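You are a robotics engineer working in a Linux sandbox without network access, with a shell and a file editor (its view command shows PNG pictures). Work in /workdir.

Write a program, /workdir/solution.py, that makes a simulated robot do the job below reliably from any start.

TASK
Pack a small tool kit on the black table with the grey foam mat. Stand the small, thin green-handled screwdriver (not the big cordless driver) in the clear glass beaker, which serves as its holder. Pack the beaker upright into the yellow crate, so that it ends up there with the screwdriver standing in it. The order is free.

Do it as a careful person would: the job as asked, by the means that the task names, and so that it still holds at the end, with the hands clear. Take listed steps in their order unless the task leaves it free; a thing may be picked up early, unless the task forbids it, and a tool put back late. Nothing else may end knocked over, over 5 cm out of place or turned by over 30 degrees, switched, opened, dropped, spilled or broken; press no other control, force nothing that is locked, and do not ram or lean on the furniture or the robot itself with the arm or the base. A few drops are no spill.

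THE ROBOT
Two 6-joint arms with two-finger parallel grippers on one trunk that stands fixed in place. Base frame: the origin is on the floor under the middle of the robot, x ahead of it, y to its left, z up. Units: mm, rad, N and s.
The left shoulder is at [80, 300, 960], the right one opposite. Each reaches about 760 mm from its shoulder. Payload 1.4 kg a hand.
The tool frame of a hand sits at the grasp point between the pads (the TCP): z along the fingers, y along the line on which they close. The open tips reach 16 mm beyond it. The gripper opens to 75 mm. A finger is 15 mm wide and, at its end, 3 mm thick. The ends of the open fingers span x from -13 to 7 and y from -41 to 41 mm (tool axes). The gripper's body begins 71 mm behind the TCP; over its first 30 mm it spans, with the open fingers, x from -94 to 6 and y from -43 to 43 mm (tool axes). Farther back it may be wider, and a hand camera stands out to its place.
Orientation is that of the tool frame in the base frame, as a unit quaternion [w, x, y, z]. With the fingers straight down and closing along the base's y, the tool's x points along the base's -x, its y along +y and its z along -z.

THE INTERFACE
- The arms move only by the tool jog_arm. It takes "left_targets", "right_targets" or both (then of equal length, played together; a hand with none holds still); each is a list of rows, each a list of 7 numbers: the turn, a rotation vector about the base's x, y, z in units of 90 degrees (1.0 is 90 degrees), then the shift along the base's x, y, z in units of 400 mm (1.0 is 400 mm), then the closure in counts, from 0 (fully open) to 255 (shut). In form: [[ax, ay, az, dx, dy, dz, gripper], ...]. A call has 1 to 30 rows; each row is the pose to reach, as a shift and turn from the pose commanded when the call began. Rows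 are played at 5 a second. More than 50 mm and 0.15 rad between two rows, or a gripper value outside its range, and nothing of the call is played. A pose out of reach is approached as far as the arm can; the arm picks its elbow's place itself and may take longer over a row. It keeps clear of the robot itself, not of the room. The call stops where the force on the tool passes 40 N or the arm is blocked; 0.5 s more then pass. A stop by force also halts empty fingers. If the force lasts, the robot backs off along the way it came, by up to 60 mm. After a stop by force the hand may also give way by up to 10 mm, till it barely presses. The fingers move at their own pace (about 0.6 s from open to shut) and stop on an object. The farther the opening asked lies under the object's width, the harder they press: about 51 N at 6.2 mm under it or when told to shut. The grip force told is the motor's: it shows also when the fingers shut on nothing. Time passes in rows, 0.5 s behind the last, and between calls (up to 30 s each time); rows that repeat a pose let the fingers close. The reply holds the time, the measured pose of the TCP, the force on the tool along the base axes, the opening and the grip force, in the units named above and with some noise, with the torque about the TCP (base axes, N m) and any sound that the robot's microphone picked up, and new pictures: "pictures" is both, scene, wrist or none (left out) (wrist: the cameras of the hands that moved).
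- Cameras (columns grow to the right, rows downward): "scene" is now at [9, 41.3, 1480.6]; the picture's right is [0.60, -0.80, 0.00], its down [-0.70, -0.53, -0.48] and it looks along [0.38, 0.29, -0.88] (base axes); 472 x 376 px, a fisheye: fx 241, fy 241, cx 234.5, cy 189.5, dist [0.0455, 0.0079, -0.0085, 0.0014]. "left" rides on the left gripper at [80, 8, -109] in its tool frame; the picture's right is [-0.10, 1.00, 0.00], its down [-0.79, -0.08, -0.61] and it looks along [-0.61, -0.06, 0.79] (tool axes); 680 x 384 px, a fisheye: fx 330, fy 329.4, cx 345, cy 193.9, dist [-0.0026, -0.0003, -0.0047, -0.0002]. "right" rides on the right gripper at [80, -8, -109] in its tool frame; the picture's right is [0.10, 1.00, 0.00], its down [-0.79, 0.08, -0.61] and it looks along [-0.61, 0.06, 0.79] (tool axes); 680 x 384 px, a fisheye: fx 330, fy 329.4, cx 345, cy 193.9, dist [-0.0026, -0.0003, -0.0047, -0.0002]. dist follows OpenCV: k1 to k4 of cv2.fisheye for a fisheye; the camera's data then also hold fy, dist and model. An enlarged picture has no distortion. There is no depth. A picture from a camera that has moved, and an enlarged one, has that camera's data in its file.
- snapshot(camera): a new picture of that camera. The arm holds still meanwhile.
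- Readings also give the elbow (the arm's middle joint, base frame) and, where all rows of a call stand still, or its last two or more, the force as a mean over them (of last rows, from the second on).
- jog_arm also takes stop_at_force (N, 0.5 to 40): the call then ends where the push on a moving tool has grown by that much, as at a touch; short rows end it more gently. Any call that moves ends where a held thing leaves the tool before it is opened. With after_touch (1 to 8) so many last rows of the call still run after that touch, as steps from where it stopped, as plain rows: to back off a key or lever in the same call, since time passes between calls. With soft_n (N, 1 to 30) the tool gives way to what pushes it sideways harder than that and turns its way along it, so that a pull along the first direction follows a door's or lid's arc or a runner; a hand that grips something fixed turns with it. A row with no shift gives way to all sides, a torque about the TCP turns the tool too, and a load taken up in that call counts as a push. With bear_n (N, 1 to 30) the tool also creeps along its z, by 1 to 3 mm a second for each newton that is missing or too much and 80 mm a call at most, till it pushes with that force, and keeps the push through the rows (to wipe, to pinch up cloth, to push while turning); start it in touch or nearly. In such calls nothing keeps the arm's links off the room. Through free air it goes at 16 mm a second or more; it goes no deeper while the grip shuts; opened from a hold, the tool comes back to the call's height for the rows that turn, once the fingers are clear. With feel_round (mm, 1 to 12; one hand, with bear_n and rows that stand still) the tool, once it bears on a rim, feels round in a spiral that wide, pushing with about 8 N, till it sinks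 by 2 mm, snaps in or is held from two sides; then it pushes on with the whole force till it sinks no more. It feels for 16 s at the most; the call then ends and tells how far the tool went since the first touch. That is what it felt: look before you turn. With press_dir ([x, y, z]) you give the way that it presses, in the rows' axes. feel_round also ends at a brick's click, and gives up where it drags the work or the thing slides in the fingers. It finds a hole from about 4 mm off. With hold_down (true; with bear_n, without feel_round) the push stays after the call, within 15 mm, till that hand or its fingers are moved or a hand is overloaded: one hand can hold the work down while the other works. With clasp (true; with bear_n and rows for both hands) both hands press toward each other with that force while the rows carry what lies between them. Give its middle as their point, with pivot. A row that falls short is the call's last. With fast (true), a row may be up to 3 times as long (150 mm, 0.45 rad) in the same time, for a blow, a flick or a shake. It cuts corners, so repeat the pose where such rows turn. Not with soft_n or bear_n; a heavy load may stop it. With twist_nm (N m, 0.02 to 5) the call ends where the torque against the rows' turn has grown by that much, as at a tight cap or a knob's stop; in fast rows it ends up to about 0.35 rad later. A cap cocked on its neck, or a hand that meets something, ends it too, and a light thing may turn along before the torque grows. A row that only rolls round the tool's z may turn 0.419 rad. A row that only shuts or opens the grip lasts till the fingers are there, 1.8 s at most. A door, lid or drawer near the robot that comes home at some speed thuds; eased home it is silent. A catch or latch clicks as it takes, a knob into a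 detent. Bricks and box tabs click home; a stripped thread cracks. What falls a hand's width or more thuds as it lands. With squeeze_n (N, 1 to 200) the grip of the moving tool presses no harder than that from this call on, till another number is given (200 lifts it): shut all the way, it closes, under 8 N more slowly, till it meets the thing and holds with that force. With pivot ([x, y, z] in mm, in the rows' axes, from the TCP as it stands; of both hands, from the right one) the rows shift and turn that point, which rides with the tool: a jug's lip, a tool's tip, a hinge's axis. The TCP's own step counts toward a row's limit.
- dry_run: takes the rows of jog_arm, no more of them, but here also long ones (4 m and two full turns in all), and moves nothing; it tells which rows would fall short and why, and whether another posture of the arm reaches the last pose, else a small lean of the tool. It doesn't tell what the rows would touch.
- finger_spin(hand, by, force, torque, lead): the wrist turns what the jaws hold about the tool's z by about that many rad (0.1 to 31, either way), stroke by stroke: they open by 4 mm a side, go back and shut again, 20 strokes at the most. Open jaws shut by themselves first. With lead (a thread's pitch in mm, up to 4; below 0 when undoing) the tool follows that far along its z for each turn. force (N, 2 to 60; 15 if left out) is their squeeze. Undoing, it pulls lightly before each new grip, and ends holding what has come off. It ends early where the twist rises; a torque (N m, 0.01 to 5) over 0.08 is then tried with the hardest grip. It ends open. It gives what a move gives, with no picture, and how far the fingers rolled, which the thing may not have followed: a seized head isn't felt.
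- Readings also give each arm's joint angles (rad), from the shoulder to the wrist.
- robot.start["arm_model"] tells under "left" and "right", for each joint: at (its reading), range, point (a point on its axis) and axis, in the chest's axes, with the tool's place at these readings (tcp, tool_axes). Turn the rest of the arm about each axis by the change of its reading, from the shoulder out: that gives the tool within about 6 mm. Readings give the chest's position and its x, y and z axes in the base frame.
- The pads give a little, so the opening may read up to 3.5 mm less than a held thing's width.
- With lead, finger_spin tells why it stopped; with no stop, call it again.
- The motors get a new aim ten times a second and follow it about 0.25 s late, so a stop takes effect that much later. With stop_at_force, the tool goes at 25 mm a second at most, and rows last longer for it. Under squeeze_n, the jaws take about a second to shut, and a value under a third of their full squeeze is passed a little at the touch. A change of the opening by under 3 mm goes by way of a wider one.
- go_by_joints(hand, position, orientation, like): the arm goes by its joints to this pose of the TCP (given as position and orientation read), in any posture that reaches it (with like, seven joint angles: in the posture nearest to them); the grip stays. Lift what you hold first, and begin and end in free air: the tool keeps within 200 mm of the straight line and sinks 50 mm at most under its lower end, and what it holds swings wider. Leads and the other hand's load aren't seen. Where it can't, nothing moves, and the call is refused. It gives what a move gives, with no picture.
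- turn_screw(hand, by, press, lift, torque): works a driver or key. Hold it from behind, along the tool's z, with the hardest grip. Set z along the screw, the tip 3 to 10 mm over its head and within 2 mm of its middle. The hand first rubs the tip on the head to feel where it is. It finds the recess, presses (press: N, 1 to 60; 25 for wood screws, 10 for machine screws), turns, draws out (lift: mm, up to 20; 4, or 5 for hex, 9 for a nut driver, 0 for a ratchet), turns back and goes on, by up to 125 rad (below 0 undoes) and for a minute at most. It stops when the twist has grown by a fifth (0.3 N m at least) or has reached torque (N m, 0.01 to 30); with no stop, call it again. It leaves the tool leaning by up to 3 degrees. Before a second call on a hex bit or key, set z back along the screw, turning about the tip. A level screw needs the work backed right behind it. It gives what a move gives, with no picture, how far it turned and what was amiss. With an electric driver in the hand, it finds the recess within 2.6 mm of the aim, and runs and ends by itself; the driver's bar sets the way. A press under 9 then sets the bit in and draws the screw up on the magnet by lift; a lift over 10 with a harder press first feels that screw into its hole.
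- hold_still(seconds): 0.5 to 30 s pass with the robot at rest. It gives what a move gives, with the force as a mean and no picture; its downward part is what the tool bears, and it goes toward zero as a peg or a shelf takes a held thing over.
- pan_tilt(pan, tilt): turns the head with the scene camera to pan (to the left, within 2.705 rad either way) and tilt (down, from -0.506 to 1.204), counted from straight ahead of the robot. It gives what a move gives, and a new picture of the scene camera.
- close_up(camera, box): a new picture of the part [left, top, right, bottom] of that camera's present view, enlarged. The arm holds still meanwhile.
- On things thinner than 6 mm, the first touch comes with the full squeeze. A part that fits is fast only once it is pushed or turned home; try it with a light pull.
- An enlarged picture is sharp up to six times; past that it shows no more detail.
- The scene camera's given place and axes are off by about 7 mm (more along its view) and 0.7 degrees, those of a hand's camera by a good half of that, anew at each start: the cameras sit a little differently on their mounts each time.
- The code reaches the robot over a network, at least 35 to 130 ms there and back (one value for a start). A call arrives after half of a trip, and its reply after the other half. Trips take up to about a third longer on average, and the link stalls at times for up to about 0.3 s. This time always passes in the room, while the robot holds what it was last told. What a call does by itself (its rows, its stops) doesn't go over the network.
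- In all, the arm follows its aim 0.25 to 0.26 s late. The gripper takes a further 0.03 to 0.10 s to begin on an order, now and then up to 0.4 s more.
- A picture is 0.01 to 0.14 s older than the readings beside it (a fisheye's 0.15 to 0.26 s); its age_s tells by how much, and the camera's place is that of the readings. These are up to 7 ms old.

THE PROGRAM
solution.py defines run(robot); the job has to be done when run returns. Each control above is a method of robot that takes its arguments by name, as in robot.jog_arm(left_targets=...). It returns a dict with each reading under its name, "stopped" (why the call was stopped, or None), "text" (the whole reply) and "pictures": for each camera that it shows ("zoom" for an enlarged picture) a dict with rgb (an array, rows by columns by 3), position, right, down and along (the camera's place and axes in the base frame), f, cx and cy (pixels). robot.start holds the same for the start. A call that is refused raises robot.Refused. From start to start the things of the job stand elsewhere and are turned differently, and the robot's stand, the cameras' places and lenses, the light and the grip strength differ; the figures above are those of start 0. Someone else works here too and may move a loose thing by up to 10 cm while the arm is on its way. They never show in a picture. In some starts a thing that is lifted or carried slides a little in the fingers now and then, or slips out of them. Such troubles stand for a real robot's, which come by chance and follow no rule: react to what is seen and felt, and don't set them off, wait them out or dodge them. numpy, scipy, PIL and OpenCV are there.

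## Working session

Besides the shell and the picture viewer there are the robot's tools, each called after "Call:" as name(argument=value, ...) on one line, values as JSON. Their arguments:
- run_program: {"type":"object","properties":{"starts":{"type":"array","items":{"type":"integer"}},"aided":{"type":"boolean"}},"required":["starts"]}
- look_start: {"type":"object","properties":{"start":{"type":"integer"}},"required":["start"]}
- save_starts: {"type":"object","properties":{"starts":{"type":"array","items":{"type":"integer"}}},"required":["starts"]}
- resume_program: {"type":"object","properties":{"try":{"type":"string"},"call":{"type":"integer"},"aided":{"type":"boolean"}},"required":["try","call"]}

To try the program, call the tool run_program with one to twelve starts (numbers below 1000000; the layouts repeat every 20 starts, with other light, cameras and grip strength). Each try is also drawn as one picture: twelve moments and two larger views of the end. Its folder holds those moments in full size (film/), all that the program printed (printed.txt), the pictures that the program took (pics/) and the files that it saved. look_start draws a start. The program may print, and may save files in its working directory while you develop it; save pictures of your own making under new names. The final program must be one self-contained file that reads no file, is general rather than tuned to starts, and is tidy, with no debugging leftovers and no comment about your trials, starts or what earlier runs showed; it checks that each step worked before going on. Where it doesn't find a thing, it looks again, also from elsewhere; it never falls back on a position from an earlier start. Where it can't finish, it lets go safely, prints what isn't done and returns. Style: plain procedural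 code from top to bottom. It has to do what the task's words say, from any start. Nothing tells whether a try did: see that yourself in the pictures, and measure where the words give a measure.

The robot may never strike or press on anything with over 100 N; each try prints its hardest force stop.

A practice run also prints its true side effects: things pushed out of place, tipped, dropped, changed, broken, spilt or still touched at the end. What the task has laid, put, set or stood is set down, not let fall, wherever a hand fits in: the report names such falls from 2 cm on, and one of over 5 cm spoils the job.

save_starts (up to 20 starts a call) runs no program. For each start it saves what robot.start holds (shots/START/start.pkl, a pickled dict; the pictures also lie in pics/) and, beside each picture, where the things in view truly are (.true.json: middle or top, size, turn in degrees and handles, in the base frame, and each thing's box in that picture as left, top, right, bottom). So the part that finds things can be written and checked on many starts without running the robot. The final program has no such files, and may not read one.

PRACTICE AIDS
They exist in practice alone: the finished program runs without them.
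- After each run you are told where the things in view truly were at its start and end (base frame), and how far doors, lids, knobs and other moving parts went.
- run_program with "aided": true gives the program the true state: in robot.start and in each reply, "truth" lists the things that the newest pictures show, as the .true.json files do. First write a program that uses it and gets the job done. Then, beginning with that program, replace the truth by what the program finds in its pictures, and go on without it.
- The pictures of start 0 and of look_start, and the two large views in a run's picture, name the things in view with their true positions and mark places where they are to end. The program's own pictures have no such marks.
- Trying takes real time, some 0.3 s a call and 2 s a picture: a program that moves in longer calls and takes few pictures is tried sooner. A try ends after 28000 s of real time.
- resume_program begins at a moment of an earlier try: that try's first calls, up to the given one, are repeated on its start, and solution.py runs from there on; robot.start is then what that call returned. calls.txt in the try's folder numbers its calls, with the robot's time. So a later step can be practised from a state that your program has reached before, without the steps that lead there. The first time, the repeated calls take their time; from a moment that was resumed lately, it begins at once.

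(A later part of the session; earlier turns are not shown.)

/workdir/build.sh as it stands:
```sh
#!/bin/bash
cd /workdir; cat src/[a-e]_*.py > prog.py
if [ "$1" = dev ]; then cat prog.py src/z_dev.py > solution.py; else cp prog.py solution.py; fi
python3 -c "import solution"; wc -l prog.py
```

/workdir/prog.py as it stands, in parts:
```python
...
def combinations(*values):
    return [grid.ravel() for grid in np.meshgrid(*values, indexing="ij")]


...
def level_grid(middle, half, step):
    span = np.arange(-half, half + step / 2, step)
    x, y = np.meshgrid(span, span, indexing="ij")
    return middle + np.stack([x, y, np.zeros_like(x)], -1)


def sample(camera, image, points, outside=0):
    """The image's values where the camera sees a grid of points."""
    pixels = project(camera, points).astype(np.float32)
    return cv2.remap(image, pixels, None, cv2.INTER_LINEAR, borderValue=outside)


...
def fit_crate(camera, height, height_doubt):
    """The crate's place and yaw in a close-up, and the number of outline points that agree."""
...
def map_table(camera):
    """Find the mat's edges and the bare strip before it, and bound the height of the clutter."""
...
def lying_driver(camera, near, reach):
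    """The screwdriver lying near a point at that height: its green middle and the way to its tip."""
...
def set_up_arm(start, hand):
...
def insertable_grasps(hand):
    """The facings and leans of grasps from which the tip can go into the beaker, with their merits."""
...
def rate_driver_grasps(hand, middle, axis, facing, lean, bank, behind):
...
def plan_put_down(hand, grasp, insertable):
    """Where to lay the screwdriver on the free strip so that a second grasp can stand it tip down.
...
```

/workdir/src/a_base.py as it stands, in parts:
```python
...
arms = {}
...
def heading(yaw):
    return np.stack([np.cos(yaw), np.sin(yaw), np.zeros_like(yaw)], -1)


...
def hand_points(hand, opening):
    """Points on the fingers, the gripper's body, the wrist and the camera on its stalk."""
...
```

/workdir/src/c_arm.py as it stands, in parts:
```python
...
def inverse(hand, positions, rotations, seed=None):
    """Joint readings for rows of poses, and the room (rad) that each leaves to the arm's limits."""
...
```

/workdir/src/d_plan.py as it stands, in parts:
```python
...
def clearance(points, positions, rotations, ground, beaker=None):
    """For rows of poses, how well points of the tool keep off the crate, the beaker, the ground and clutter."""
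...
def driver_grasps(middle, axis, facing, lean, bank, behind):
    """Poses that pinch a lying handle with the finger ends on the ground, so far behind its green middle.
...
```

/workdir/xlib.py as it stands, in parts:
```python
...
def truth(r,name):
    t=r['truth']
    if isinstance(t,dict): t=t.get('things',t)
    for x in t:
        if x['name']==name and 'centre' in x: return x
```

```bash
cd /workdir && cat src/c_arm.py
```

```text
# ---------------------------------------------------------------- the arms

def set_up_arm(start, hand):
    model = start["arm_model"][hand]
    joints = [i for i, axis in enumerate(model["axis"]) if np.any(axis)]
    chest, chest_axes = np.array(start["chest position"]), np.array(start["chest axes"])
    arm = {key: np.array(model[key], float)[joints] for key in ("at", "range", "point", "axis")}
    arm.update(joints=joints, point=arm["point"] @ chest_axes + chest, axis=unit(arm["axis"] @ chest_axes),
               tcp=np.array(model["tcp"]) @ chest_axes + chest,
               tool=Rotation.from_matrix((np.array(model["tool_axes"]) @ chest_axes).T).as_matrix(),
               reading=start, closure=0.0, load=np.zeros((0, 3)), parked=False, sighted=False,
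               mount=np.zeros(3), mount_score=0.4, error=np.zeros(9),
               doubt=np.diag(np.r_[np.radians([0.7, 0.7, 1.0, 3.0, 3.0, 3.0]), 12.0, 12.0, 12.0] ** 2))
    arms[hand] = arm


def forward(hand, joints, error=None):
    """Tool positions, axes and Jacobians for rows of joint readings.

    The error holds six joint offsets and a shift; left out, it is the arm's present estimate."""
    arm = arms[hand]
    error = arm["error"] if error is None else error
    angles = np.atleast_2d(joints) + error[:6] - arm["at"]
    rotation, shift = np.tile(np.eye(3), (len(angles), 1, 1)), np.zeros((len(angles), 3))
    points, axes = [], []
    for angle, point, axis in zip(angles.T, arm["point"], arm["axis"]):
        points.append(rotation @ point + shift)
        axes.append(rotation @ axis)
        rotation = rotation @ turn(angle[:, None] * axis)
        shift = points[-1] - rotation @ point
    position = rotation @ arm["tcp"] + shift
    axes = np.stack(axes, 1)
    jacobian = np.dstack([np.cross(axes, position[:, None] - np.stack(points, 1)), axes])
    return position + error[6:], rotation @ arm["tool"], jacobian.transpose(0, 2, 1)


def inverse(hand, positions, rotations, seed=None):
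    """Joint readings for rows of poses, and the room (rad) that each leaves to the arm's limits."""
    low, high = arms[hand]["range"].T.copy()
    low[2] = 0.4                                     # the elbow stays bent
    positions, rotations = np.atleast_2d(positions), rotations.reshape(-1, 3, 3)
    joints = np.tile([0.0, 0.8, 1.1, 0.9, 1.57, 0.0] if seed is None else seed, (len(positions), 1))
    weights = np.array([1, 1, 1, 200, 200, 200])
    for _ in range(24):
        position, rotation, jacobian = forward(hand, joints)
        miss = np.c_[positions - position, turn_between(rotation, rotations)] * weights
        jacobian = jacobian * weights[:, None]
        back = jacobian.transpose(0, 2, 1)
        change = np.linalg.solve(back @ jacobian + 60 * np.eye(6), back @ miss[..., None])[..., 0]
        change /= np.maximum(1, np.abs(change).max(1, keepdims=True) / 0.4)
        joints = np.clip(joints + change, low, high)
    room = np.minimum(joints - low, high - joints) * [1, 1, 0.35, 1, 1, 1]
    return joints, np.where(np.linalg.norm(miss, axis=1) < 1.0, room.min(1), -1.0)


def read_pose(hand):
    reading = arms[hand]["reading"]
    w, x, y, z = reading[hand + "_orientation"]
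    return np.array(reading[hand + "_position"]), Rotation.from_quat([x, y, z, w]).as_matrix()


def read_joints(hand):
    return np.array(arms[hand]["reading"][hand + "_joint angles"])[arms[hand]["joints"]]


def read_opening(hand):
    return arms[hand]["reading"][hand + "_grip_width"]


def true_pose(hand, error=None):
    """The tool's pose as read, corrected by the arm's error."""
    position, rotation = read_pose(hand)
    plain, true = forward(hand, read_joints(hand), np.zeros(9)), forward(hand, read_joints(hand), error)
    return position + true[0][0] - plain[0][0], true[1][0] @ plain[1][0].T @ rotation


def present_joints(hand):
    return inverse(hand, *true_pose(hand), seed=read_joints(hand))[0][0]


def jog(robot, hand, rows, **options):
    arm = arms[hand]
    targets = [[float(value) for value in row] + [arm["closure"]] for row in rows]
    arm["reading"] = robot.jog_arm(**{hand + "_targets": targets}, **options)
    return not arm["reading"]["stopped"]


def follow(robot, hand, waypoints, pace=24.0, **options):
    """Pass through joint waypoints, the first being the present one, at pace mm a row.

    Returns False if the arm was stopped on the way."""
    path = np.vstack([np.linspace(a, b, 8, endpoint=False) for a, b in zip(waypoints, waypoints[1:])]
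                     + [waypoints[-1]])
    positions, rotations, _ = forward(hand, path, np.zeros(9))
    lengths = np.maximum(np.linalg.norm(np.diff(positions, axis=0), axis=1),
                         260 * np.linalg.norm(turn_between(rotations[:-1], rotations[1:]), axis=1))
    covered = np.r_[0, np.cumsum(lengths + 1e-6)]
    marks = np.linspace(0, covered[-1], int(np.ceil(covered[-1] / pace)) + 1)
    path = np.array([np.interp(np.r_[marks, [covered[-1]] * 2], covered, angles) for angles in path.T]).T
    positions, rotations, _ = forward(hand, path, np.zeros(9))
    arms[hand]["parked"] = False
    for first in range(0, len(path) - 1, 30):
        part = slice(first + 1, first + 31)
        rows = np.c_[turn_between(rotations[first], rotations[part]) / (np.pi / 2),
                     (positions[part] - positions[first]) / 400]
        if not jog(robot, hand, rows, **options):
            return False
    return True


def move_straight(robot, hand, position, rotation, pace=15.0, **options):
    start, start_rotation = true_pose(hand)
    shares = np.linspace(0, 1, 6)[:, None]
    rotations = turn(shares * turn_between(start_rotation, rotation)) @ start_rotation
    waypoints = inverse(hand, start + shares * (position - start), rotations, seed=read_joints(hand))[0]
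    return follow(robot, hand, waypoints, pace, **options)


def settle(robot, hand, position, rotation, within=2.0):
    """Move to a pose and take up what the soft joints leave over."""
    for _ in range(5):
        now, now_rotation = true_pose(hand)
        if np.linalg.norm(position - now) < within and np.linalg.norm(turn_between(now_rotation, rotation)) < 0.03:
            break
        if not move_straight(robot, hand, position, rotation):
            return False
    return True


def raised(hand, joints):
    """Rows of joint readings with the shoulder lifted till hand and load are at the safe height."""
    joints = np.array(joints, float, ndmin=2)
    points = np.vstack([hand_points(hand, FULL_OPENING), arms[hand]["load"]])
    for _ in range(8):
        positions, rotations, _ = forward(hand, joints)
        lowest = positions[:, 2] + (rotations[:, 2] @ points.T).min(1)
        joints[:, 1] -= np.clip((world["mat"] + SAFE_HEIGHT - lowest) / 600, 0, 0.08)
    return joints


def travel(robot, hand, goal, descend=True):
    """Go to the goal's joint readings by way of the safe height."""
    start = present_joints(hand)
    waypoints = [start, *raised(hand, np.linspace(start, goal, 12))] + ([goal] if descend else [])
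    return follow(robot, hand, waypoints)


def park(robot, hand, swing=0.0):
    """Draw the arm back over its own base, out of the scene camera's way."""
    arm = arms[hand]
    if arm["parked"] and not swing:
        return
    goal = np.array([arm["at"][0] + swing, 0.0, 1.85, 1.3, 1.57, arm["at"][5]])
    arm["parked"] = travel(robot, hand, goal, descend=False) and not swing


def set_opening(robot, hand, opening, **options):
    arms[hand]["closure"] = float(np.clip(255 * (1 - opening / FULL_OPENING), 0, 255))
    jog(robot, hand, np.zeros((3, 6)), **options)
    return read_opening(hand)


# ---------------------------------------------------------------- the hands' cameras

def on_tool(hand, camera):
    """A picture of the hand's camera, with its place in the tool frame as the readings give it."""
    position, rotation = read_pose(hand)
    return moved_camera(camera, rotation.T, -rotation.T @ position)


def mounted(hand, camera):
    return moved_camera(camera, np.eye(3), arms[hand]["mount"])


def in_world(hand, camera, error=None):
    position, rotation = true_pose(hand, error)
    return moved_camera(mounted(hand, camera), rotation, position)


def hand_picture(robot, hand):
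    reply = robot.snapshot(camera=hand)
    return on_tool(hand, reply["pictures"][hand])


def fit_mount(hand, camera):
    """Tell from the fingers' outline how the camera sits on its mount, if they show better than before."""
    edges = FINGER_EDGES + [0, read_opening(hand) / 2, 0]
    points = np.linspace(edges[:, 0], edges[:, 1], 16)[1:-1].reshape(-1, 3)
    ways = np.tile(edges[:, 1] - edges[:, 0], (14, 1))
    points, ways = np.vstack([points, points * [1, -1, 1]]), np.vstack([ways, ways * [1, -1, 1]])
    tangents = unit(project(camera, points + 0.01 * ways) - project(camera, points))
    outward = np.sign(points[:, 1:2]) * np.c_[-tangents[:, 1], tangents[:, 0]]
    shift = np.zeros(3)
    for step, count, blur in ((1.5, 8, 2.5), (0.5, 4, 1.2), (0.2, 3, 1.0)):
        shifts = shift + np.stack(combinations(*[step * np.arange(-count, count + 1)] * 3), -1)
        pixels = project(camera, points - shifts[:, None])
        down, right = (map_coordinates(slope, [pixels[..., 1], pixels[..., 0]], order=1)
                       for slope in np.gradient(blur * log_brightness(camera, blur)))
        scores = np.tanh((right * outward[:, 0] + down * outward[:, 1]) / 0.25).mean(1)
        shift = shifts[scores.argmax()]
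    if scores.max() > arms[hand]["mount_score"]:
        arms[hand].update(mount=shift, mount_score=scores.max())


def behind_fingers(hand, camera):
    fingers = finger_points(read_opening(hand))
    mask = np.any([silhouette(mounted(hand, camera), finger) for finger in np.split(fingers, 2)], 0)
    mask[int(0.74 * len(mask)):] = True
    return grown(mask, 8)


def sight_crate(hand, camera):
    """Update the arm's error from the crate's outline in the hand's picture, if that fits."""
    arm = arms[hand]
    outline = yellow_outline(camera, behind_fingers(hand, camera))
    if len(outline) < 60:
        return False
    crate = crate_points(world["crate"], world["crate_yaw"])
    drift = np.r_[np.radians([0.05, 0.05, 0.05, 0.4, 0.4, 0.4]), 1.2, 1.2, 1.2]
    spread = np.linalg.cholesky(arm["doubt"] + np.diag(drift ** 2))

    def gaps(x):
        return outline_gaps(in_world(hand, camera, arm["error"] + spread @ x), outline, crate)

    def residuals(x, scale):
        return np.r_[softened(gaps(x), scale) * np.sqrt(40 / len(outline)) / scale, x]

    x = np.zeros(9)
    for scale in (10.0, 3.0, 1.2, 0.6):
        fit = least_squares(residuals, x, args=(scale,), diff_step=None, max_nfev=15)
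        x = fit.x
    if np.mean(np.abs(gaps(x)) < 1.5) < 0.6 or np.linalg.norm(x) > 6:
        return False
    arm.update(error=arm["error"] + spread @ x, doubt=spread @ np.linalg.inv(fit.jac.T @ fit.jac) @ spread.T)
    return True


def get_bearings(robot, hand):
    """Show the crate to the hand's camera, once, to learn where that hand truly is."""
    arm = arms[hand]
    if arm["sighted"]:
        return True
    set_opening(robot, hand, FULL_OPENING)
    toward = world["crate"] - arm["point"][0]
    yaw, distance = azimuth(toward), np.hypot(*toward[:2])
    sightings = 0
    for back, height, lean in ((150, 135, 42), (110, 150, 30), (190, 150, 35)):
        position = world["crate"] - max(back, distance - 490) * heading(yaw) + height * UP
        if not travel(robot, hand, inverse(hand, position, attitude(yaw, np.radians(lean)))[0][0]):
            return False
        jog(robot, hand, np.zeros((2, 6)))
        camera = hand_picture(robot, hand)
        fit_mount(hand, camera)
        sightings += sight_crate(hand, camera)
        if sightings == 2:
            break
    arm["sighted"] = sightings > 0 and crate_stayed(scene_close_up(robot, world["crate"] + 35 * UP, 48))
    return arm["sighted"]
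```

```bash
cd /workdir && cat src/d_plan.py src/e_act.py src/z_dev.py o1.py
```

```text
# ---------------------------------------------------------------- planning

def gap_to_wall(sideways, above):
    return np.where((sideways > 0) & (above > 0), np.hypot(sideways, above), np.maximum(sideways, above))


def clearance(points, positions, rotations, ground, beaker=None):
    """For rows of poses, how well points of the tool keep off the crate, the beaker, the ground and clutter."""
    placed = positions[:, None] + points @ rotations.transpose(0, 2, 1)
    height = placed[..., 2] - world["mat"]
    gaps = gap_to_wall(np.abs(outside_crate(placed) + CRATE_WALL / 2) - CRATE_WALL / 2, height - CRATE_HEIGHT)
    if beaker is not None:
        radius = np.linalg.norm((placed - beaker)[..., :2], axis=-1)
        gaps = np.minimum(gaps, gap_to_wall(np.abs(radius - BEAKER_RADIUS + 1) - 1,
                                            placed[..., 2] - beaker[2] - BEAKER_HEIGHT))
    upper = points[:, 2] < -15
    gaps[:, upper] = np.minimum(gaps[:, upper], placed[:, upper, 2] - ground)
    clutter = clutter_at(placed)
    brush = np.where(clutter > 0, clutter + 6 - height, 0).clip(0, None)[:, upper].max(1)
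    return np.minimum(gaps.min(1), 14.0) - 0.25 * brush


def rate_poses(hand, positions, rotations, opening, ground, beaker=None, approach=50.0):
    """Merit of rows of poses, each with a straight approach along the fingers; far below zero if out of reach."""
    points = hand_points(hand, opening)
    merit = np.full(len(positions), -100.0)
    rows = np.nonzero(np.linalg.norm(positions - arms[hand]["point"][1], axis=1) < 770)[0]
    worst = np.full(len(rows), np.inf)
    for back in (0.0, approach):
        if not len(rows):
            return merit
        places = positions[rows] - back * rotations[rows, :, 2]
        room = inverse(hand, places, rotations[rows])[1]
        value = clearance(points, places, rotations[rows], ground, beaker) - 150 * np.maximum(0.11 - room, 0)
        rows, worst = rows[room > 0.02], np.minimum(worst, value)[room > 0.02]
    merit[rows] = worst
    return merit


def beaker_grasps(foot, yaw, lean):
    """Poses that hold a beaker standing at foot by its upper part."""
    return foot + (BEAKER_HEIGHT - 19) * UP + 2 * heading(yaw), attitude(yaw, lean)


def rate_beaker_grasps(hand, foot, leans):
    """For each lean, the best yaw at which to grasp or release a beaker at foot, and its merit."""
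    aside = np.radians(np.arange(-50, 51, 5))
    lean, off = combinations(leans, aside)
    yaw = azimuth(foot - arms[hand]["point"][0]) + off
    merit = rate_poses(hand, *beaker_grasps(foot, yaw, lean), FULL_OPENING, world["mat"], approach=60.0)
    merit = (merit - 2.0 * np.abs(off)).reshape(len(leans), -1)
    return yaw.reshape(merit.shape)[np.arange(len(leans)), merit.argmax(1)], merit.max(1)


def plan_beaker():
    """The hand, yaw and lean with which to take the beaker so that it can be set into the crate."""
    leans = np.radians(np.arange(24, 78, 2))
    options = []
    for hand in HANDS:
        yaws, taking = rate_beaker_grasps(hand, world["beaker"], leans)
        _, setting = rate_beaker_grasps(hand, world["crate"] + CRATE_WALL * UP, leans)
        merit = np.minimum(taking, setting) + 0.2 * np.maximum(taking, setting) - 4 * np.abs(leans - 0.7)
        options.append((merit.max(), hand, yaws[merit.argmax()], leans[merit.argmax()]))
    merit, *plan = max(options)
    return plan if merit > -8 else None


def driver_grasps(middle, axis, facing, lean, bank, behind):
    """Poses that pinch a lying handle with the finger ends on the ground, so far behind its green middle.

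    With facing 1 the tip points to the side of the hand's camera, with -1 away from it."""
    rotations = attitude(azimuth(-facing[:, None] * axis), lean, bank)
    ends = FINGER_END @ rotations.transpose(0, 2, 1)
    weights = np.exp(-ends[..., 2] / 2)
    pinch = (ends * weights[..., None]).sum(1) / weights.sum(1, keepdims=True)
    pinch[:, 2] = ends[..., 2].min(1) + HANDLE_RADIUS
    return middle - behind[:, None] * axis - pinch, rotations


def in_hand(middle, axis, positions, rotations):
    """The screwdriver's middle and axis in the tool frames."""
    back = np.swapaxes(rotations, -1, -2)
    return apply(back, middle - positions), apply(back, axis)


def rate_insertions(hand, middle, axis):
    """Poses that hold the screwdriver (middle and axis in the tool frame) tip down in the beaker."""
    spin, slant = combinations(np.radians(np.arange(0, 360, 12)), np.radians([-20, -10, 0, 10, 18, 26]))
    rotations = attitude(spin, np.arctan2(axis[0], axis[2]) - slant)
    down = rotations @ axis
    tip = world["beaker"] + (BEAKER_WALL + 6) * UP + 38 * down * [1, 1, 0]
    positions = tip - TO_TIP * down - rotations @ middle
    merit = rate_poses(hand, positions, rotations, NARROW_OPENING, world["mat"], world["beaker"])
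    outward = np.cos(spin - azimuth(world["beaker"] - arms[hand]["point"][0]))
    return positions, rotations, merit - 8 * np.abs(slant - 0.15) + outward - 1


def insertable_grasps(hand):
    """The facings and leans of grasps from which the tip can go into the beaker, with their merits."""
    facing, lean = combinations([1.0, -1.0], np.radians(np.arange(-48, 49, 6)))
    facing, lean = facing[facing * lean < 0.05], lean[facing * lean < 0.05]
    middle, axis, zero = np.zeros(3), heading(0.0), np.zeros(len(lean))
    held = in_hand(middle, axis, *driver_grasps(middle, axis, facing, lean, zero, zero + 24))
    merit = np.array([rate_insertions(hand, *pose)[2].max() for pose in zip(*held)])
    return facing[merit > 0], lean[merit > 0], merit[merit > 0]


def rate_driver_grasps(hand, middle, axis, facing, lean, bank, behind):
    positions, rotations = driver_grasps(middle, axis, facing, lean, bank, behind)
    ground = np.min(np.atleast_2d(middle)[:, 2]) - HANDLE_RADIUS
    merit = rate_poses(hand, positions, rotations, NARROW_OPENING, ground, world["beaker"])
    along = table_place(positions[:, None] + hand_points(hand, NARROW_OPENING) @ rotations.transpose(0, 2, 1))[1]
    beyond = np.maximum(along.max(1) - world["sides"][1], world["sides"][0] - along.min(1))
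    return merit - 0.15 * np.maximum(beyond + 20, 0) - 10 * np.abs(bank)


def plan_put_down(hand, grasp, insertable):
    """Where to lay the screwdriver on the free strip so that a second grasp can stand it tip down.

    Returns the merit and the screwdriver's middle and axis there."""
    along, inward, yaw = combinations(np.arange(world["sides"][0] + 40, world["sides"][1] - 40, 15.0),
                                      -np.arange(28.0, 50.0, 10.0), np.radians(np.arange(0, 360, 8)))
    middle = world["edge"] + along[:, None] * heading(world["edge_yaw"] + np.pi / 2) \
        + inward[:, None] * heading(world["edge_yaw"]) + (HANDLE_RADIUS - MAT_THICKNESS) * UP
    axis = heading(yaw)
    body = middle[:, None] + np.linspace(-TO_END, TO_TIP, 7)[:, None] * axis[:, None]
    depth = -table_place(body)[0]
    margin = np.minimum(depth[:, :5] - 10, world["strip_width"] - 18 - depth[:, :5]).min(1)
    free = (margin > 4) & (depth.min(1) > 8) & (clutter_at(body[:, :, None] + circle(18, 8)).max((1, 2)) == 0)
    middle, axis, margin = middle[free], axis[free], margin[free]
    if not len(middle) or not len(insertable[0]):
        return -100.0, None, None
    facing, lean, behind = (np.full(len(middle), value) for value in (grasp[0], grasp[1], grasp[3]))
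    merit = rate_driver_grasps(hand, middle, axis, facing, lean, 0 * lean, behind)
    spot, way = combinations(np.argsort(-merit)[:min(250, max(1, np.sum(merit > 0)))], np.arange(len(insertable[0])))
    again = rate_driver_grasps(hand, middle[spot], axis[spot], insertable[0][way], insertable[1][way],
                               0.0 * way, 24.0 + 0 * way)
    parts = np.array([merit[spot], again, insertable[2][way]])
    total = parts.min(0) + 0.2 * parts.sum(0) + 0.3 * np.minimum(margin[spot], 18)
    return parts.min(0)[total.argmax()], middle[spot[total.argmax()]], axis[spot[total.argmax()]]


def plan_driver():
    """The hand and the grasp (facing, lean, bank, behind) for the screwdriver, and where to lay it first, if at all."""
    middle, axis = world["driver"]
    banks = np.radians([-12.0, -6.0, 0.0, 6.0, 12.0])
    direct, indirect = [(-100.0,)], [(-100.0,)]
    insertable = {}
    for hand in HANDS:
        if np.linalg.norm(middle - arms[hand]["point"][1]) > 760:
            continue
        insertable[hand] = facings, leans, inserting = insertable_grasps(hand)
        if len(leans):
            way, bank = combinations(np.arange(len(leans)), banks)
            grasps = np.array([facings[way], leans[way], bank, 24.0 + 0 * bank])
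            taking = rate_driver_grasps(hand, middle, axis, *grasps)
            merit = np.minimum(taking, inserting[way]) + 0.1 * (taking + inserting[way] - 28)
            direct.append((merit.max(), hand, tuple(grasps[:, merit.argmax()])))
        grasps = np.array(combinations([1.0, -1.0], np.radians(np.arange(-30, 55, 3)), banks, [-6.0, 2.0, 10.0, 20.0]))
        merit = rate_driver_grasps(hand, middle, axis, *grasps) - 0.08 * np.abs(grasps[3] - 8) - 3 * np.abs(grasps[1] - 0.3)
        indirect.append((merit.max(), hand, tuple(grasps[:, merit.argmax()])))
    direct, indirect = max(direct), max(indirect)
    if direct[0] < 3 and indirect[0] > -10:
        _, hand, grasp = indirect
        merit, *spot = plan_put_down(hand, grasp, insertable[hand])
        if merit > max(direct[0] + 3, -4) or (merit > -4 and direct[0] < -4):
            return hand, grasp, spot
    return (*direct[1:], None) if direct[0] > -8 else None


# ---------------------------------------------------------------- the steps

def go_before(robot, hand, position, rotation, back):
    """Travel to so many mm before a pose, along the fingers."""
    before = position - back * rotation[:, 2]
    return travel(robot, hand, inverse(hand, before, rotation)[0][0]) and settle(robot, hand, before, rotation, 4.0)


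def draw_back(robot, hand, by):
    position, rotation = true_pose(hand)
    move_straight(robot, hand, position - by * rotation[:, 2], rotation)


def touch_down(robot, hand, position, rotation):
    """Lower the hand a little past a pose at which it or its load meets the ground, and rest there lightly."""
    move_straight(robot, hand, position - 4 * UP, rotation, pace=4.0, stop_at_force=14.0)


def pack_beaker(robot):
    """Take the beaker and set it into the crate. Returns what went wrong, or None."""
    plan = plan_beaker()
    if plan is None:
        return "the beaker is out of reach"
    if not get_bearings(robot, plan[0]):
        return "the hand's camera did not find the crate"
    hand, yaw, lean = plan_beaker() or plan
    if not get_bearings(robot, hand):
        return "the hand's camera did not find the crate"
    set_opening(robot, hand, FULL_OPENING)
    position, rotation = beaker_grasps(world["beaker"], yaw, lean)
    if not go_before(robot, hand, position, rotation, 75.0):
        return "the arm was stopped on its way to the beaker"
    camera = hand_picture(robot, hand)
    fit_mount(hand, camera)
    sight_crate(hand, camera)
    close_up(robot, hand, in_world(hand, camera), world["beaker"] + 50 * UP, 100)
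    rim = world["beaker"] + BEAKER_HEIGHT * UP
    centre, score = rim_candidates(scene_close_up(robot, rim, 40), rim, 8, 0.5, 1)[0]
    if score < 0.2:
        return "the beaker is no longer where it was"
    settle(robot, hand, position - 45 * rotation[:, 2], rotation)
    camera = hand_picture(robot, hand)
    close_up(robot, hand, in_world(hand, camera), world["beaker"] + 50 * UP, 110)
    if not (move_straight(robot, hand, position, rotation, pace=5.0, stop_at_force=18.0)
            and settle(robot, hand, position, rotation, 3.0)):
        draw_back(robot, hand, 60)
        return "the fingers met something beside the beaker"
    if not 52 < set_opening(robot, hand, 0.0, squeeze_n=20.0) < 64:
        set_opening(robot, hand, FULL_OPENING)
        draw_back(robot, hand, 60)
        return "the fingers missed the beaker"
    position, rotation = true_pose(hand)
    foot = rotation.T @ (world["beaker"] - position) * [1, 0, 1]
    arms[hand]["load"] = foot + circle(BEAKER_RADIUS, 12) @ rotation
    lean = np.arctan2(-rotation[2, 0], -rotation[2, 2])
    hand_picture(robot, hand)

    floor = world["crate"] + CRATE_WALL * UP
    rotation = attitude(rate_beaker_grasps(hand, floor, np.array([lean]))[0][0], lean)
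    position = floor - rotation @ foot
    travel(robot, hand, inverse(hand, position, rotation)[0][0], descend=False)
    hand_picture(robot, hand)
    stayed = crate_stayed(scene_close_up(robot, world["crate"] + 35 * UP, 48))
    move_straight(robot, hand, position + 22 * UP, rotation, pace=8.0, stop_at_force=18.0)
    settle(robot, hand, position + 22 * UP, rotation, 3.0)
    hand_picture(robot, hand)
    touch_down(robot, hand, position, rotation)
    set_opening(robot, hand, FULL_OPENING)
    arms[hand]["load"] = np.zeros((0, 3))
    draw_back(robot, hand, 60)
    return None


def take_driver(robot, hand, grasp):
    """Pinch the lying screwdriver. Returns its middle and axis in the tool frame, or None."""
    def pose(driver):
        positions, rotations = driver_grasps(*driver, *np.array(grasp)[:, None])
        return positions[0], rotations[0]

    driver = world["driver"]
    set_opening(robot, hand, NARROW_OPENING)
    if not go_before(robot, hand, *pose(driver), 70.0):
        return None
    for back in (35.0, 14.0, 0.0):
        camera = hand_picture(robot, hand)
        sight_crate(hand, camera)
        driver = lying_driver(in_world(hand, camera), driver[0], 22.0)
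        if driver is None or driver[1] @ world["driver"][1] < 0.95:
            return None
        position, rotation = pose(driver)
        if back and not settle(robot, hand, position - back * unit(rotation[:, 2] - UP), rotation):
            return None
    touch_down(robot, hand, position, rotation)
    hand_picture(robot, hand)
    if not 8 < set_opening(robot, hand, 0.0, squeeze_n=25.0) < 16:
        set_opening(robot, hand, NARROW_OPENING)
        draw_back(robot, hand, 40)
        return None
    hand_picture(robot, hand)
    reached, rotation = true_pose(hand)
    middle, axis = in_hand(*driver, np.r_[reached[:2], position[2]], rotation)
    middle, axis = middle * [1, 0, 1], unit(axis * [1, 0, 1])
    arms[hand]["load"] = middle + np.outer([-TO_END, TO_TIP], axis)
    move_straight(robot, hand, reached + 25 * UP, rotation)
    hand_picture(robot, hand)
    return middle, axis


def let_go(robot, hand):
    set_opening(robot, hand, NARROW_OPENING)
    arms[hand]["load"] = np.zeros((0, 3))
    draw_back(robot, hand, 45)


def lay_driver(robot, hand, held, spot):
    middle, axis = held
    facing = np.sign(axis[0])
    rotation = attitude(azimuth(-facing * spot[1]), np.arctan2(-facing * axis[2], facing * axis[0]))
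    position = spot[0] - rotation @ middle
    travel(robot, hand, inverse(hand, position + 25 * UP, rotation)[0][0])
    settle(robot, hand, position + 20 * UP, rotation, 3.0)
    hand_picture(robot, hand)
    touch_down(robot, hand, position, rotation)
    let_go(robot, hand)
    return None


def insert_driver(robot, hand, held):
    positions, rotations, merit = rate_insertions(hand, *held)
    position, rotation = positions[merit.argmax()], rotations[merit.argmax()]
    travel(robot, hand, inverse(hand, position, rotation)[0][0], descend=False)
    sight_crate(hand, hand_picture(robot, hand))
    scene_close_up(robot, world["beaker"] + 90 * UP, 40)
    move_straight(robot, hand, position + 35 * UP, rotation, pace=8.0, stop_at_force=14.0)
    sight_crate(hand, hand_picture(robot, hand))
    settle(robot, hand, position + 25 * UP, rotation)
    move_straight(robot, hand, position, rotation, pace=5.0, stop_at_force=14.0)
    hand_picture(robot, hand)
    scene_close_up(robot, world["beaker"] + 70 * UP, 34)
    let_go(robot, hand)
    hand_picture(robot, hand)
    return None


def stand_driver(robot):
    """Take the screwdriver and stand it in the beaker, or lay it ready for that. Returns what went wrong, or None."""
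    plan = plan_driver()
    if plan is None:
        return "the screwdriver is out of reach"
    hand, grasp, spot = plan
    if not get_bearings(robot, hand):
        return "the hand's camera did not find the crate"
    held = take_driver(robot, hand, grasp)
    if held is None:
        return "the fingers did not get the screwdriver"
    return insert_driver(robot, hand, held) if spot is None else lay_driver(robot, hand, held, spot)


def survey(robot):
    """Look at the table with the arms drawn back. Returns the step that is due, or None when all is done."""
    for hand in HANDS:
        park(robot, hand)
    refind_crate(robot)
    wide = scene_close_up(robot, world["crate"], 112)
    map_table(wide)
    world["beaker"] = find_beaker(robot)
    if world["beaker"] is None:
        return None
    if outside_crate(world["beaker"]) > 0:
        return pack_beaker
    if driver_stands_in_beaker(robot):
        return None
    world["driver"] = find_driver(robot, wide)
    return stand_driver if world["driver"] is not None else None


def run(robot):
    world.clear()
    world["mat"] = BENCH_HEIGHT
    for hand in HANDS:
        set_up_arm(robot.start, hand)
        park(robot, hand)
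    if not find_crate(robot):
        print("Not done: the yellow crate was not found.")
        return
    for _ in range(6):
        step = survey(robot)
        if step is None:
            return
        trouble = step(robot)
        if trouble:
            print(trouble)


# ======== development wrapper
import pickle, time, functools, traceback, copy
np.set_printoptions(precision=1, suppress=True, linewidth=200)
LOG = []; TRACE = []; STACK = []; NOW = {'t': 0, 'truth': None}
def _short(v):
    if isinstance(v, dict): return '{..}'
    if isinstance(v, (tuple, list)): return '(' + ','.join(_short(x) for x in v) + ')'
    if isinstance(v, np.ndarray): return np.array2string(v, precision=2 if np.abs(v).max(initial=0) < 7 else 1, separator=',').replace(' ', '') if v.size <= 6 else f'<{v.shape}>'
    if isinstance(v, (float, np.floating)): return f'{v:.2f}'
    if isinstance(v, Proxy): return ''
    if callable(v): return getattr(v, '__name__', '?')
    return str(v)
def _tr(s): TRACE.append(f"{NOW['t']:6.1f} " + '  ' * len(STACK) + s)
class Proxy:
    def __init__(s, r): s.r = r; s.start = r.start; s.Refused = r.Refused; LOG.append(('start', [], {}, r.start, None, None))
    def __getattr__(s, n):
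        def f(**kw):
            r = getattr(s.r, n)(**kw)
            LOG.append((n, list(STACK), kw, r, {k: v for k, v in world.items() if k not in ('view', 'clutter')}, {h: {k: v for k, v in a.items() if k != 'reading'} for h, a in arms.items()}))
            NOW['t'] = r.get('time_s', NOW['t'])
            extra = [l for l in r['text'].split('\n') if not l.startswith(('left_', 'right_', 'time_s', 'chest', 'head')) and 'joints allow' not in l and 'times; it has' not in l and l.strip()]
            if n == 'jog_arm':
                h = 'left' if 'left_targets' in kw else 'right'; old = arms[h]['reading']; arms[h]['reading'] = r
                _tr(f"#{len(LOG)-1} jog {h[0]} n={len(kw[h+'_targets'])} d={_short(np.array(kw[h+'_targets'][-1][3:6])*400)} -> {_short(true_pose(h)[0])} F={r[h+'_contact_force']} w={r[h+'_grip_width']} g={r[h+'_gripper_force']} {r['stopped'] or ''} {extra or ''}")
                arms[h]['reading'] = old
            else: _tr(f"#{len(LOG)-1} {n} {kw.get('camera','')} {extra or ''}")
            return r
        return f
def _wrap(name):
    g = globals()[name]
    @functools.wraps(g)
    def f(*a, **k):
        i = len(TRACE); _tr(f"{name}({','.join(_short(x) for x in a)})"); STACK.append(name); t0 = time.process_time()
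        try: r = g(*a, **k)
        finally: STACK.pop()
        more = ''
        if name == 'sight_crate': e = arms[a[0]]['error']; more = f" err {np.degrees(e[:6])} {e[6:]} tcp {true_pose(a[0])[0]-read_pose(a[0])[0]}"
        if name == 'fit_mount': more = f" {arms[a[0]]['mount']} {arms[a[0]]['mount_score']:.2f}"
        if name == 'map_table': more = f" edge {world['edge']} yaw {np.degrees(world['edge_yaw']):.0f} strip {world['strip_width']} sides {world['sides']}"
        if name in ('find_crate', 'refind_crate') and r: more = f" {world['crate']} {np.degrees(world['crate_yaw']):.1f}"
        dt = time.process_time() - t0
        TRACE[i] += f" => {_short(r)}{more}" + (f" [{dt:.1f}s]" if dt > 1.5 else '')
        return r
    globals()[name] = f
WRAP = 'find_crate refind_crate crate_stayed map_table find_beaker rim_candidates lying_driver find_driver driver_stands_in_beaker sight_crate fit_mount get_bearings plan_beaker plan_driver plan_put_down pack_beaker take_driver lay_driver insert_driver stand_driver survey touch_down settle park travel let_go'.split()
for _n in WRAP:
    if _n in globals(): _wrap(_n)
_run = run
def run(robot):
    try: _run(Proxy(robot))
    except Exception: print(traceback.format_exc()[-900:])
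    pickle.dump(LOG, open('log.pkl', 'wb')); open('trace.txt', 'w').write('\n'.join(TRACE) + '\n')
import pickle,glob,time,numpy as np,cv2
import prog as P
from xlib import truth
np.set_printoptions(precision=2,suppress=True,linewidth=200)
out=[]
for f in sorted(glob.glob('runs/005_*/log.pkl')):
    L=pickle.load(open(f,'rb')); d=dict(L); st=L[0][1]; W=P.world; W.clear()
    for h in P.HANDS: P.set_up_arm(st,h)
    t0=time.time()
    cr,yaw,n=P.fit_crate(d['crate']['pictures']['zoom'],890,20); W.update(crate=cr,crate_yaw=yaw,mat=cr[2]); tc=truth(st,'yellow crate'); off=cr-np.r_[tc['centre'][:2],888]
    wide=d['wide']['pictures']['zoom']; P.map_table(wide)
    c=P.rim_candidates(wide,cr+75*P.UP,250,1.,2); c2=P.rim_candidates(d['beaker']['pictures']['zoom'],c[0][0],14,.5,1)[0]; W['beaker']=c2[0]-75*P.UP
    sd=np.array(truth(st,'trim screwdriver')['centre'])+off; W['driver']=dr=P.lying_driver(d['sd']['pictures']['zoom'],np.r_[sd[:2],cr[2]+6.5],25)
    print(f[9:16],'off',off,np.degrees(yaw).round(1),tc['yaw'],n,'beaker',W['beaker']-off-truth(st,'glass beaker')['centre'],round(c[0][1],2),round(c[1][1],2),round(c2[1],2),'sd',dr[0]-sd,np.degrees(P.azimuth(dr[1])).round(),'edge',W['edge']-off,np.degrees(W['edge_yaw']).round(),W['strip_width'],W['sides'],'t',round(time.time()-t0,1))
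    t0=time.time(); pb=P.plan_beaker(); t1=time.time()
    W['beaker']=cr+4*P.UP; pd=P.plan_driver()
    print('   ',pb and (pb[0],np.degrees(pb[1:])),round(t1-t0,1),pd and (pd[0],np.array(pd[1])*[1,57.3,57.3,1],pd[2]),round(time.time()-t1,1))
    if pd and pd[2]: W['driver']=pd[2]; pd=P.plan_driver(); print('   again',pd and (pd[0],np.array(pd[1])*[1,57.3,57.3,1],pd[2]))
    top=P.sample(wide,wide['rgb'],P.level_grid(cr,420,3.))[::-1,::-1,::-1]
    out.append(np.vstack([top,np.dstack([(W['clutter']*5).astype(np.uint8)[::-1,::-1]]*3)]))
cv2.imwrite('pics/m.png',np.hstack(out))
```

```bash
cd /workdir && cat > o2.py <<'E'
import pickle,glob,time,numpy as np,cv2,sys
import prog as P
from xlib import truth
np.set_printoptions(precision=1,suppress=True,linewidth=200)
f=sorted(glob.glob('runs/005_*/log.pkl'))[int(sys.argv[1])]; print(f)
L=pickle.load(open(f,'rb')); d=dict(L); st=L[0][1]; W=P.world; W.clear()
for h in P.HANDS: P.set_up_arm(st,h)
cr,yaw,n=P.fit_crate(d['crate']['pictures']['zoom'],890,20); W.update(crate=cr,crate_yaw=yaw,mat=cr[2]); tc=truth(st,'yellow crate'); off=cr-np.r_[tc['centre'][:2],888]
wide=d['wide']['pictures']['zoom']; P.map_table(wide)
sd=np.array(truth(st,'trim screwdriver')['centre'])+off; W['driver']=dr=P.lying_driver(d['sd']['pictures']['zoom'],np.r_[sd[:2],cr[2]+6.5],25)
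W['beaker']=cr+4*P.UP
print(off,dr,W['sides'],W['edge'])
for clut in (1,0):
    if not clut: W['clutter']*=0
    ins=P.insertable_grasps('left'); print('ins',ins[0],np.degrees(ins[1]),ins[2])
    banks = np.radians([-12.0, -6.0, 0.0, 6.0, 12.0])
    grasps = np.array(P.combinations([1.0, -1.0], np.radians(np.arange(-30, 55, 3)), banks, [-6.0, 2.0, 10.0, 20.0]))
    merit = P.rate_driver_grasps('left', *dr, *grasps)
    for i in np.argsort(-merit)[:5]: print(grasps[:,i]*[1,57.3,57.3,1],merit[i].round(1))
    print(P.plan_put_down('left',grasps[:,merit.argmax()],ins))
top=P.sample(wide,wide['rgb'],P.level_grid(cr,420,3.))[::-1,::-1,::-1]
P.map_table(wide)
cv2.imwrite('pics/m.png',cv2.resize(np.hstack([top,np.dstack([(W['clutter']*5).astype(np.uint8)[::-1,::-1]]*3)]),None,fx=2.5,fy=2.5))
E
./build.sh dev; python3 o2.py 0; python3 o2.py 3
```

```text
1103 prog.py
runs/005_start1/log.pkl
[-5.6 -1.9 -2.9] (array([658.5, 222.3, 891.6]), array([-1. ,  0.2,  0. ])) [-287.6  322. ] [540.4  85.4 885.1]
ins [1. 1. 1. 1. 1. 1.] [-48. -42. -36. -30. -24. -18.] [5.4 7.7 6.5 4.7 3.5 2.5]
[ 1. 45. 12.  2.] 11.0
[  1.  39. -12.  -6.] 6.6
[  1.  36. -12.  -6.] 6.5
[  1.  42. -12.  -6.] 6.4
[  1.  42. -12.  10.] 6.4
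(np.float64(-100.0), array([492.7, 138.1, 883.6]), array([-0.4,  0.9,  0. ]))
ins [1. 1. 1. 1. 1. 1.] [-48. -42. -36. -30. -24. -18.] [5.4 7.7 6.5 4.7 3.5 2.5]
[ 1. 36.  0. -6.] 14.0
[ 1. 42.  0. 20.] 14.0
[ 1. 42.  0. 10.] 14.0
[ 1. 42.  0.  2.] 14.0
[ 1. 42.  0. -6.] 14.0
(np.float64(-100.0), array([502.9, 183. , 883.6]), array([0., 1., 0.]))
runs/005_start2/log.pkl
[  4.   -8.1 -12.4] (array([669.7, 215.6, 882.1]), array([-1. ,  0.3,  0. ])) [-281.8  379.3] [546.  102.6 875.6]
ins [1. 1. 1. 1. 1. 1.] [-48. -42. -36. -30. -24. -18.] [5.4 6.  6.5 4.7 3.5 2.5]
[  1.  39. -12.  -6.] 5.4
[  1.  42. -12.  -6.] 5.2
[  1.  42. -12.  10.] 5.2
[  1.  42. -12.   2.] 5.2
[ 1. 39. -6. -6.] 4.9
(np.float64(-100.0), array([508.9, 191.1, 874.1]), array([0., 1., 0.]))
ins [1. 1. 1. 1. 1. 1.] [-48. -42. -36. -30. -24. -18.] [5.4 6.  6.5 4.7 3.5 2.5]
[ 1. 39. -6. -6.] 13.0
[ 1. 42. -6. -6.] 13.0
[ 1. 42. -6.  2.] 12.6
[  1.  39. -12.  -6.] 11.9
[  1.  42. -12.  10.] 11.9
(np.float64(-100.0), array([509.3, 236.1, 874.1]), array([-0.1,  1. ,  0. ]))
```

View /workdir/pics/m.png

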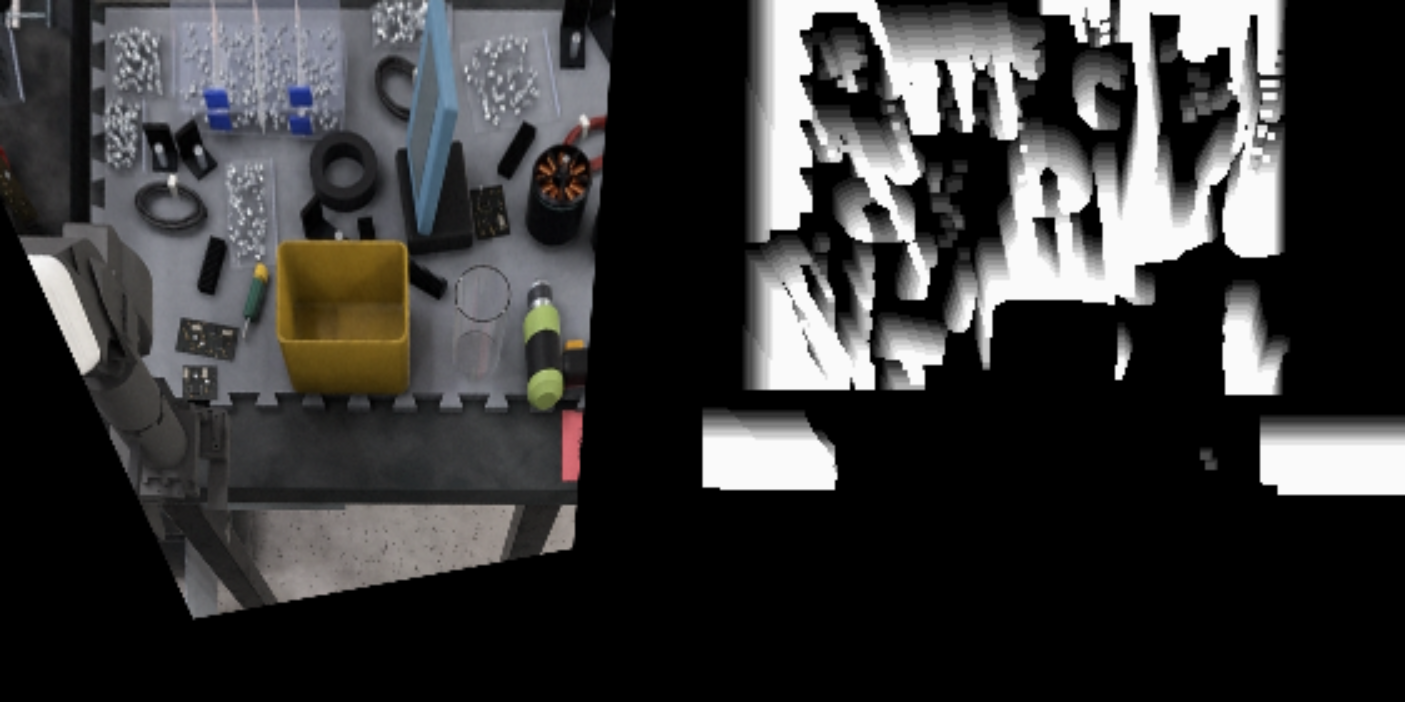

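```bash
cd /workdir && cat >> o2.py <<'E'
W['clutter']*=0
hand='left'
for lean0 in (36,42,48):
  for inward in (-30,-45):
    print('lean0',lean0,'inward',inward)
    for y in (180,220,260,300,340):
        yaw=np.radians(np.arange(0,360,10.)); n=len(yaw)
        middle=np.tile([W['edge'][0]+inward,y+off[1],W['mat']-1.5],(n,1)); axis=P.heading(yaw); one=np.ones(n)
        m1=P.rate_driver_grasps(hand,middle,axis,one,one*np.radians(lean0),0*one,8*one)
        m2=np.array([P.rate_driver_grasps(hand,middle,axis,one,one*l,0*one,24*one) for l in ins[1]])
        print(y,[(int(round(np.degrees(a))),round(a1),round(b.max()),round(np.degrees(ins[1][b.argmax()]))) for a,a1,b in zip(yaw,m1,m2.T) if a1>-20 and b.max()>-20])
E
python3 o2.py 3 | tail -36
```

```text
lean0 36 inward -30
180 []
220 []
260 []
300 []
340 []
lean0 36 inward -45
180 []
220 []
260 []
300 [(90, 5, 4, -18)]
340 []
lean0 42 inward -30
180 []
220 []
260 []
300 []
340 []
lean0 42 inward -45
180 []
220 []
260 []
300 []
340 []
lean0 48 inward -30
180 []
220 []
260 []
300 []
340 []
lean0 48 inward -45
180 []
220 []
260 []
300 []
340 []
```

```bash
cd /workdir && cat > o3.py <<'E'
exec(open('o2.py').read().split("print(off")[0])
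W['clutter']*=0; hand='left'
print(P.arms['left']['range'],P.arms['left']['point'],P.arms['left']['axis'])
for y in (220,260,300):
  for yaw in (70,80,90,100,110):
    middle=np.array([[W['edge'][0]-45,y+off[1],W['mat']-1.5]]); axis=P.heading(np.radians([yaw*1.]))
    s=''
    for lean in (42,36,-18,-24,-30):
        pos,rot=P.driver_grasps(middle,axis,np.ones(1),np.radians([lean*1.]),np.zeros(1),np.array([8. if lean>0 else 24.]))
        j,room=P.inverse(hand,pos,rot); room2=P.inverse(hand,pos-50*rot[:,:,2],rot)[1]
        c=P.clearance(P.hand_points(hand,27),pos,rot,W['mat']-8,W['beaker'])
        s+=f" | {lean}: {room[0]:.2f} {room2[0]:.2f} c{c[0]:.0f}"
    print(y,yaw,s)
E
python3 o3.py 3
```

```text
runs/005_start2/log.pkl
[[-2.6  3. ]
 [-1.5  2.1]
 [ 0.   3.1]
 [-1.5  1.5]
 [ 0.   3.1]
 [-2.1  2.1]] [[  59.9  300.1  919. ]
 [  79.9  300.   959.9]
 [ 198.4  299.4 1195.8]
 [ 441.1  298.3 1127.3]
 [ 479.9  298.2 1052.9]
 [ 440.   298.6 1018. ]] [[ 0.  0. -1.]
 [ 0.  1.  0.]
 [ 0.  1.  0.]
 [ 0.  1.  0.]
 [ 1. -0. -0.]
 [ 0. -0.  1.]]
220 70  | 42: -1.00 -1.00 c14 | 36: 0.06 -1.00 c14 | -18: 0.29 0.17 c14 | -24: 0.29 0.15 c14 | -30: 0.29 0.13 c14
220 80  | 42: 0.21 -1.00 c14 | 36: 0.25 0.02 c14 | -18: 0.22 -1.00 c14 | -24: 0.18 -1.00 c14 | -30: 0.12 -1.00 c14
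220 90  | 42: 0.32 0.22 c14 | 36: 0.31 0.23 c14 | -18: 0.06 -1.00 c11 | -24: -1.00 -1.00 c11 | -30: -1.00 -1.00 c11
220 100  | 42: 0.38 0.34 c14 | 36: 0.36 0.32 c14 | -18: -1.00 -1.00 c-2 | -24: -1.00 -1.00 c-1 | -30: -1.00 -1.00 c-1
220 110  | 42: 0.43 0.41 c14 | 36: 0.40 0.38 c14 | -18: -1.00 -1.00 c-2 | -24: -1.00 -1.00 c-1 | -30: -1.00 -1.00 c-2
260 70  | 42: -1.00 -1.00 c14 | 36: -1.00 -1.00 c14 | -18: 0.34 0.26 c14 | -24: 0.34 0.26 c14 | -30: 0.34 0.26 c14
260 80  | 42: 0.11 -1.00 c14 | 36: 0.18 -1.00 c14 | -18: 0.28 0.11 c14 | -24: 0.27 0.08 c14 | -30: 0.26 0.04 c14
260 90  | 42: 0.30 0.11 c14 | 36: 0.30 0.15 c14 | -18: 0.17 -1.00 c12 | -24: 0.11 -1.00 c12 | -30: 0.03 -1.00 c12
260 100  | 42: 0.36 0.32 c14 | 36: 0.35 0.31 c14 | -18: 0.00 -1.00 c-2 | -24: -1.00 -1.00 c-1 | -30: -1.00 -1.00 c0
260 110  | 42: 0.41 0.39 c14 | 36: 0.39 0.36 c14 | -18: -1.00 -1.00 c-1 | -24: -1.00 -1.00 c1 | -30: -1.00 -1.00 c-1
300 70  | 42: -1.00 -1.00 c14 | 36: -1.00 -1.00 c14 | -18: 0.37 0.33 c14 | -24: 0.38 0.34 c14 | -30: 0.39 0.35 c14
300 80  | 42: 0.00 -1.00 c14 | 36: 0.09 -1.00 c14 | -18: 0.32 0.20 c14 | -24: 0.31 0.18 c14 | -30: 0.31 0.16 c14
300 90  | 42: 0.23 -1.00 c14 | 36: 0.27 0.05 c14 | -18: 0.25 0.04 c14 | -24: 0.21 -1.00 c14 | -30: 0.16 -1.00 c14
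300 100  | 42: 0.34 0.24 c14 | 36: 0.33 0.25 c14 | -18: 0.11 -1.00 c-1 | -24: 0.02 -1.00 c4 | -30: -1.00 -1.00 c2
300 110  | 42: 0.39 0.36 c14 | 36: 0.38 0.34 c14 | -18: -1.00 -1.00 c2 | -24: -1.00 -1.00 c-1 | -30: -1.00 -1.00 c0
```

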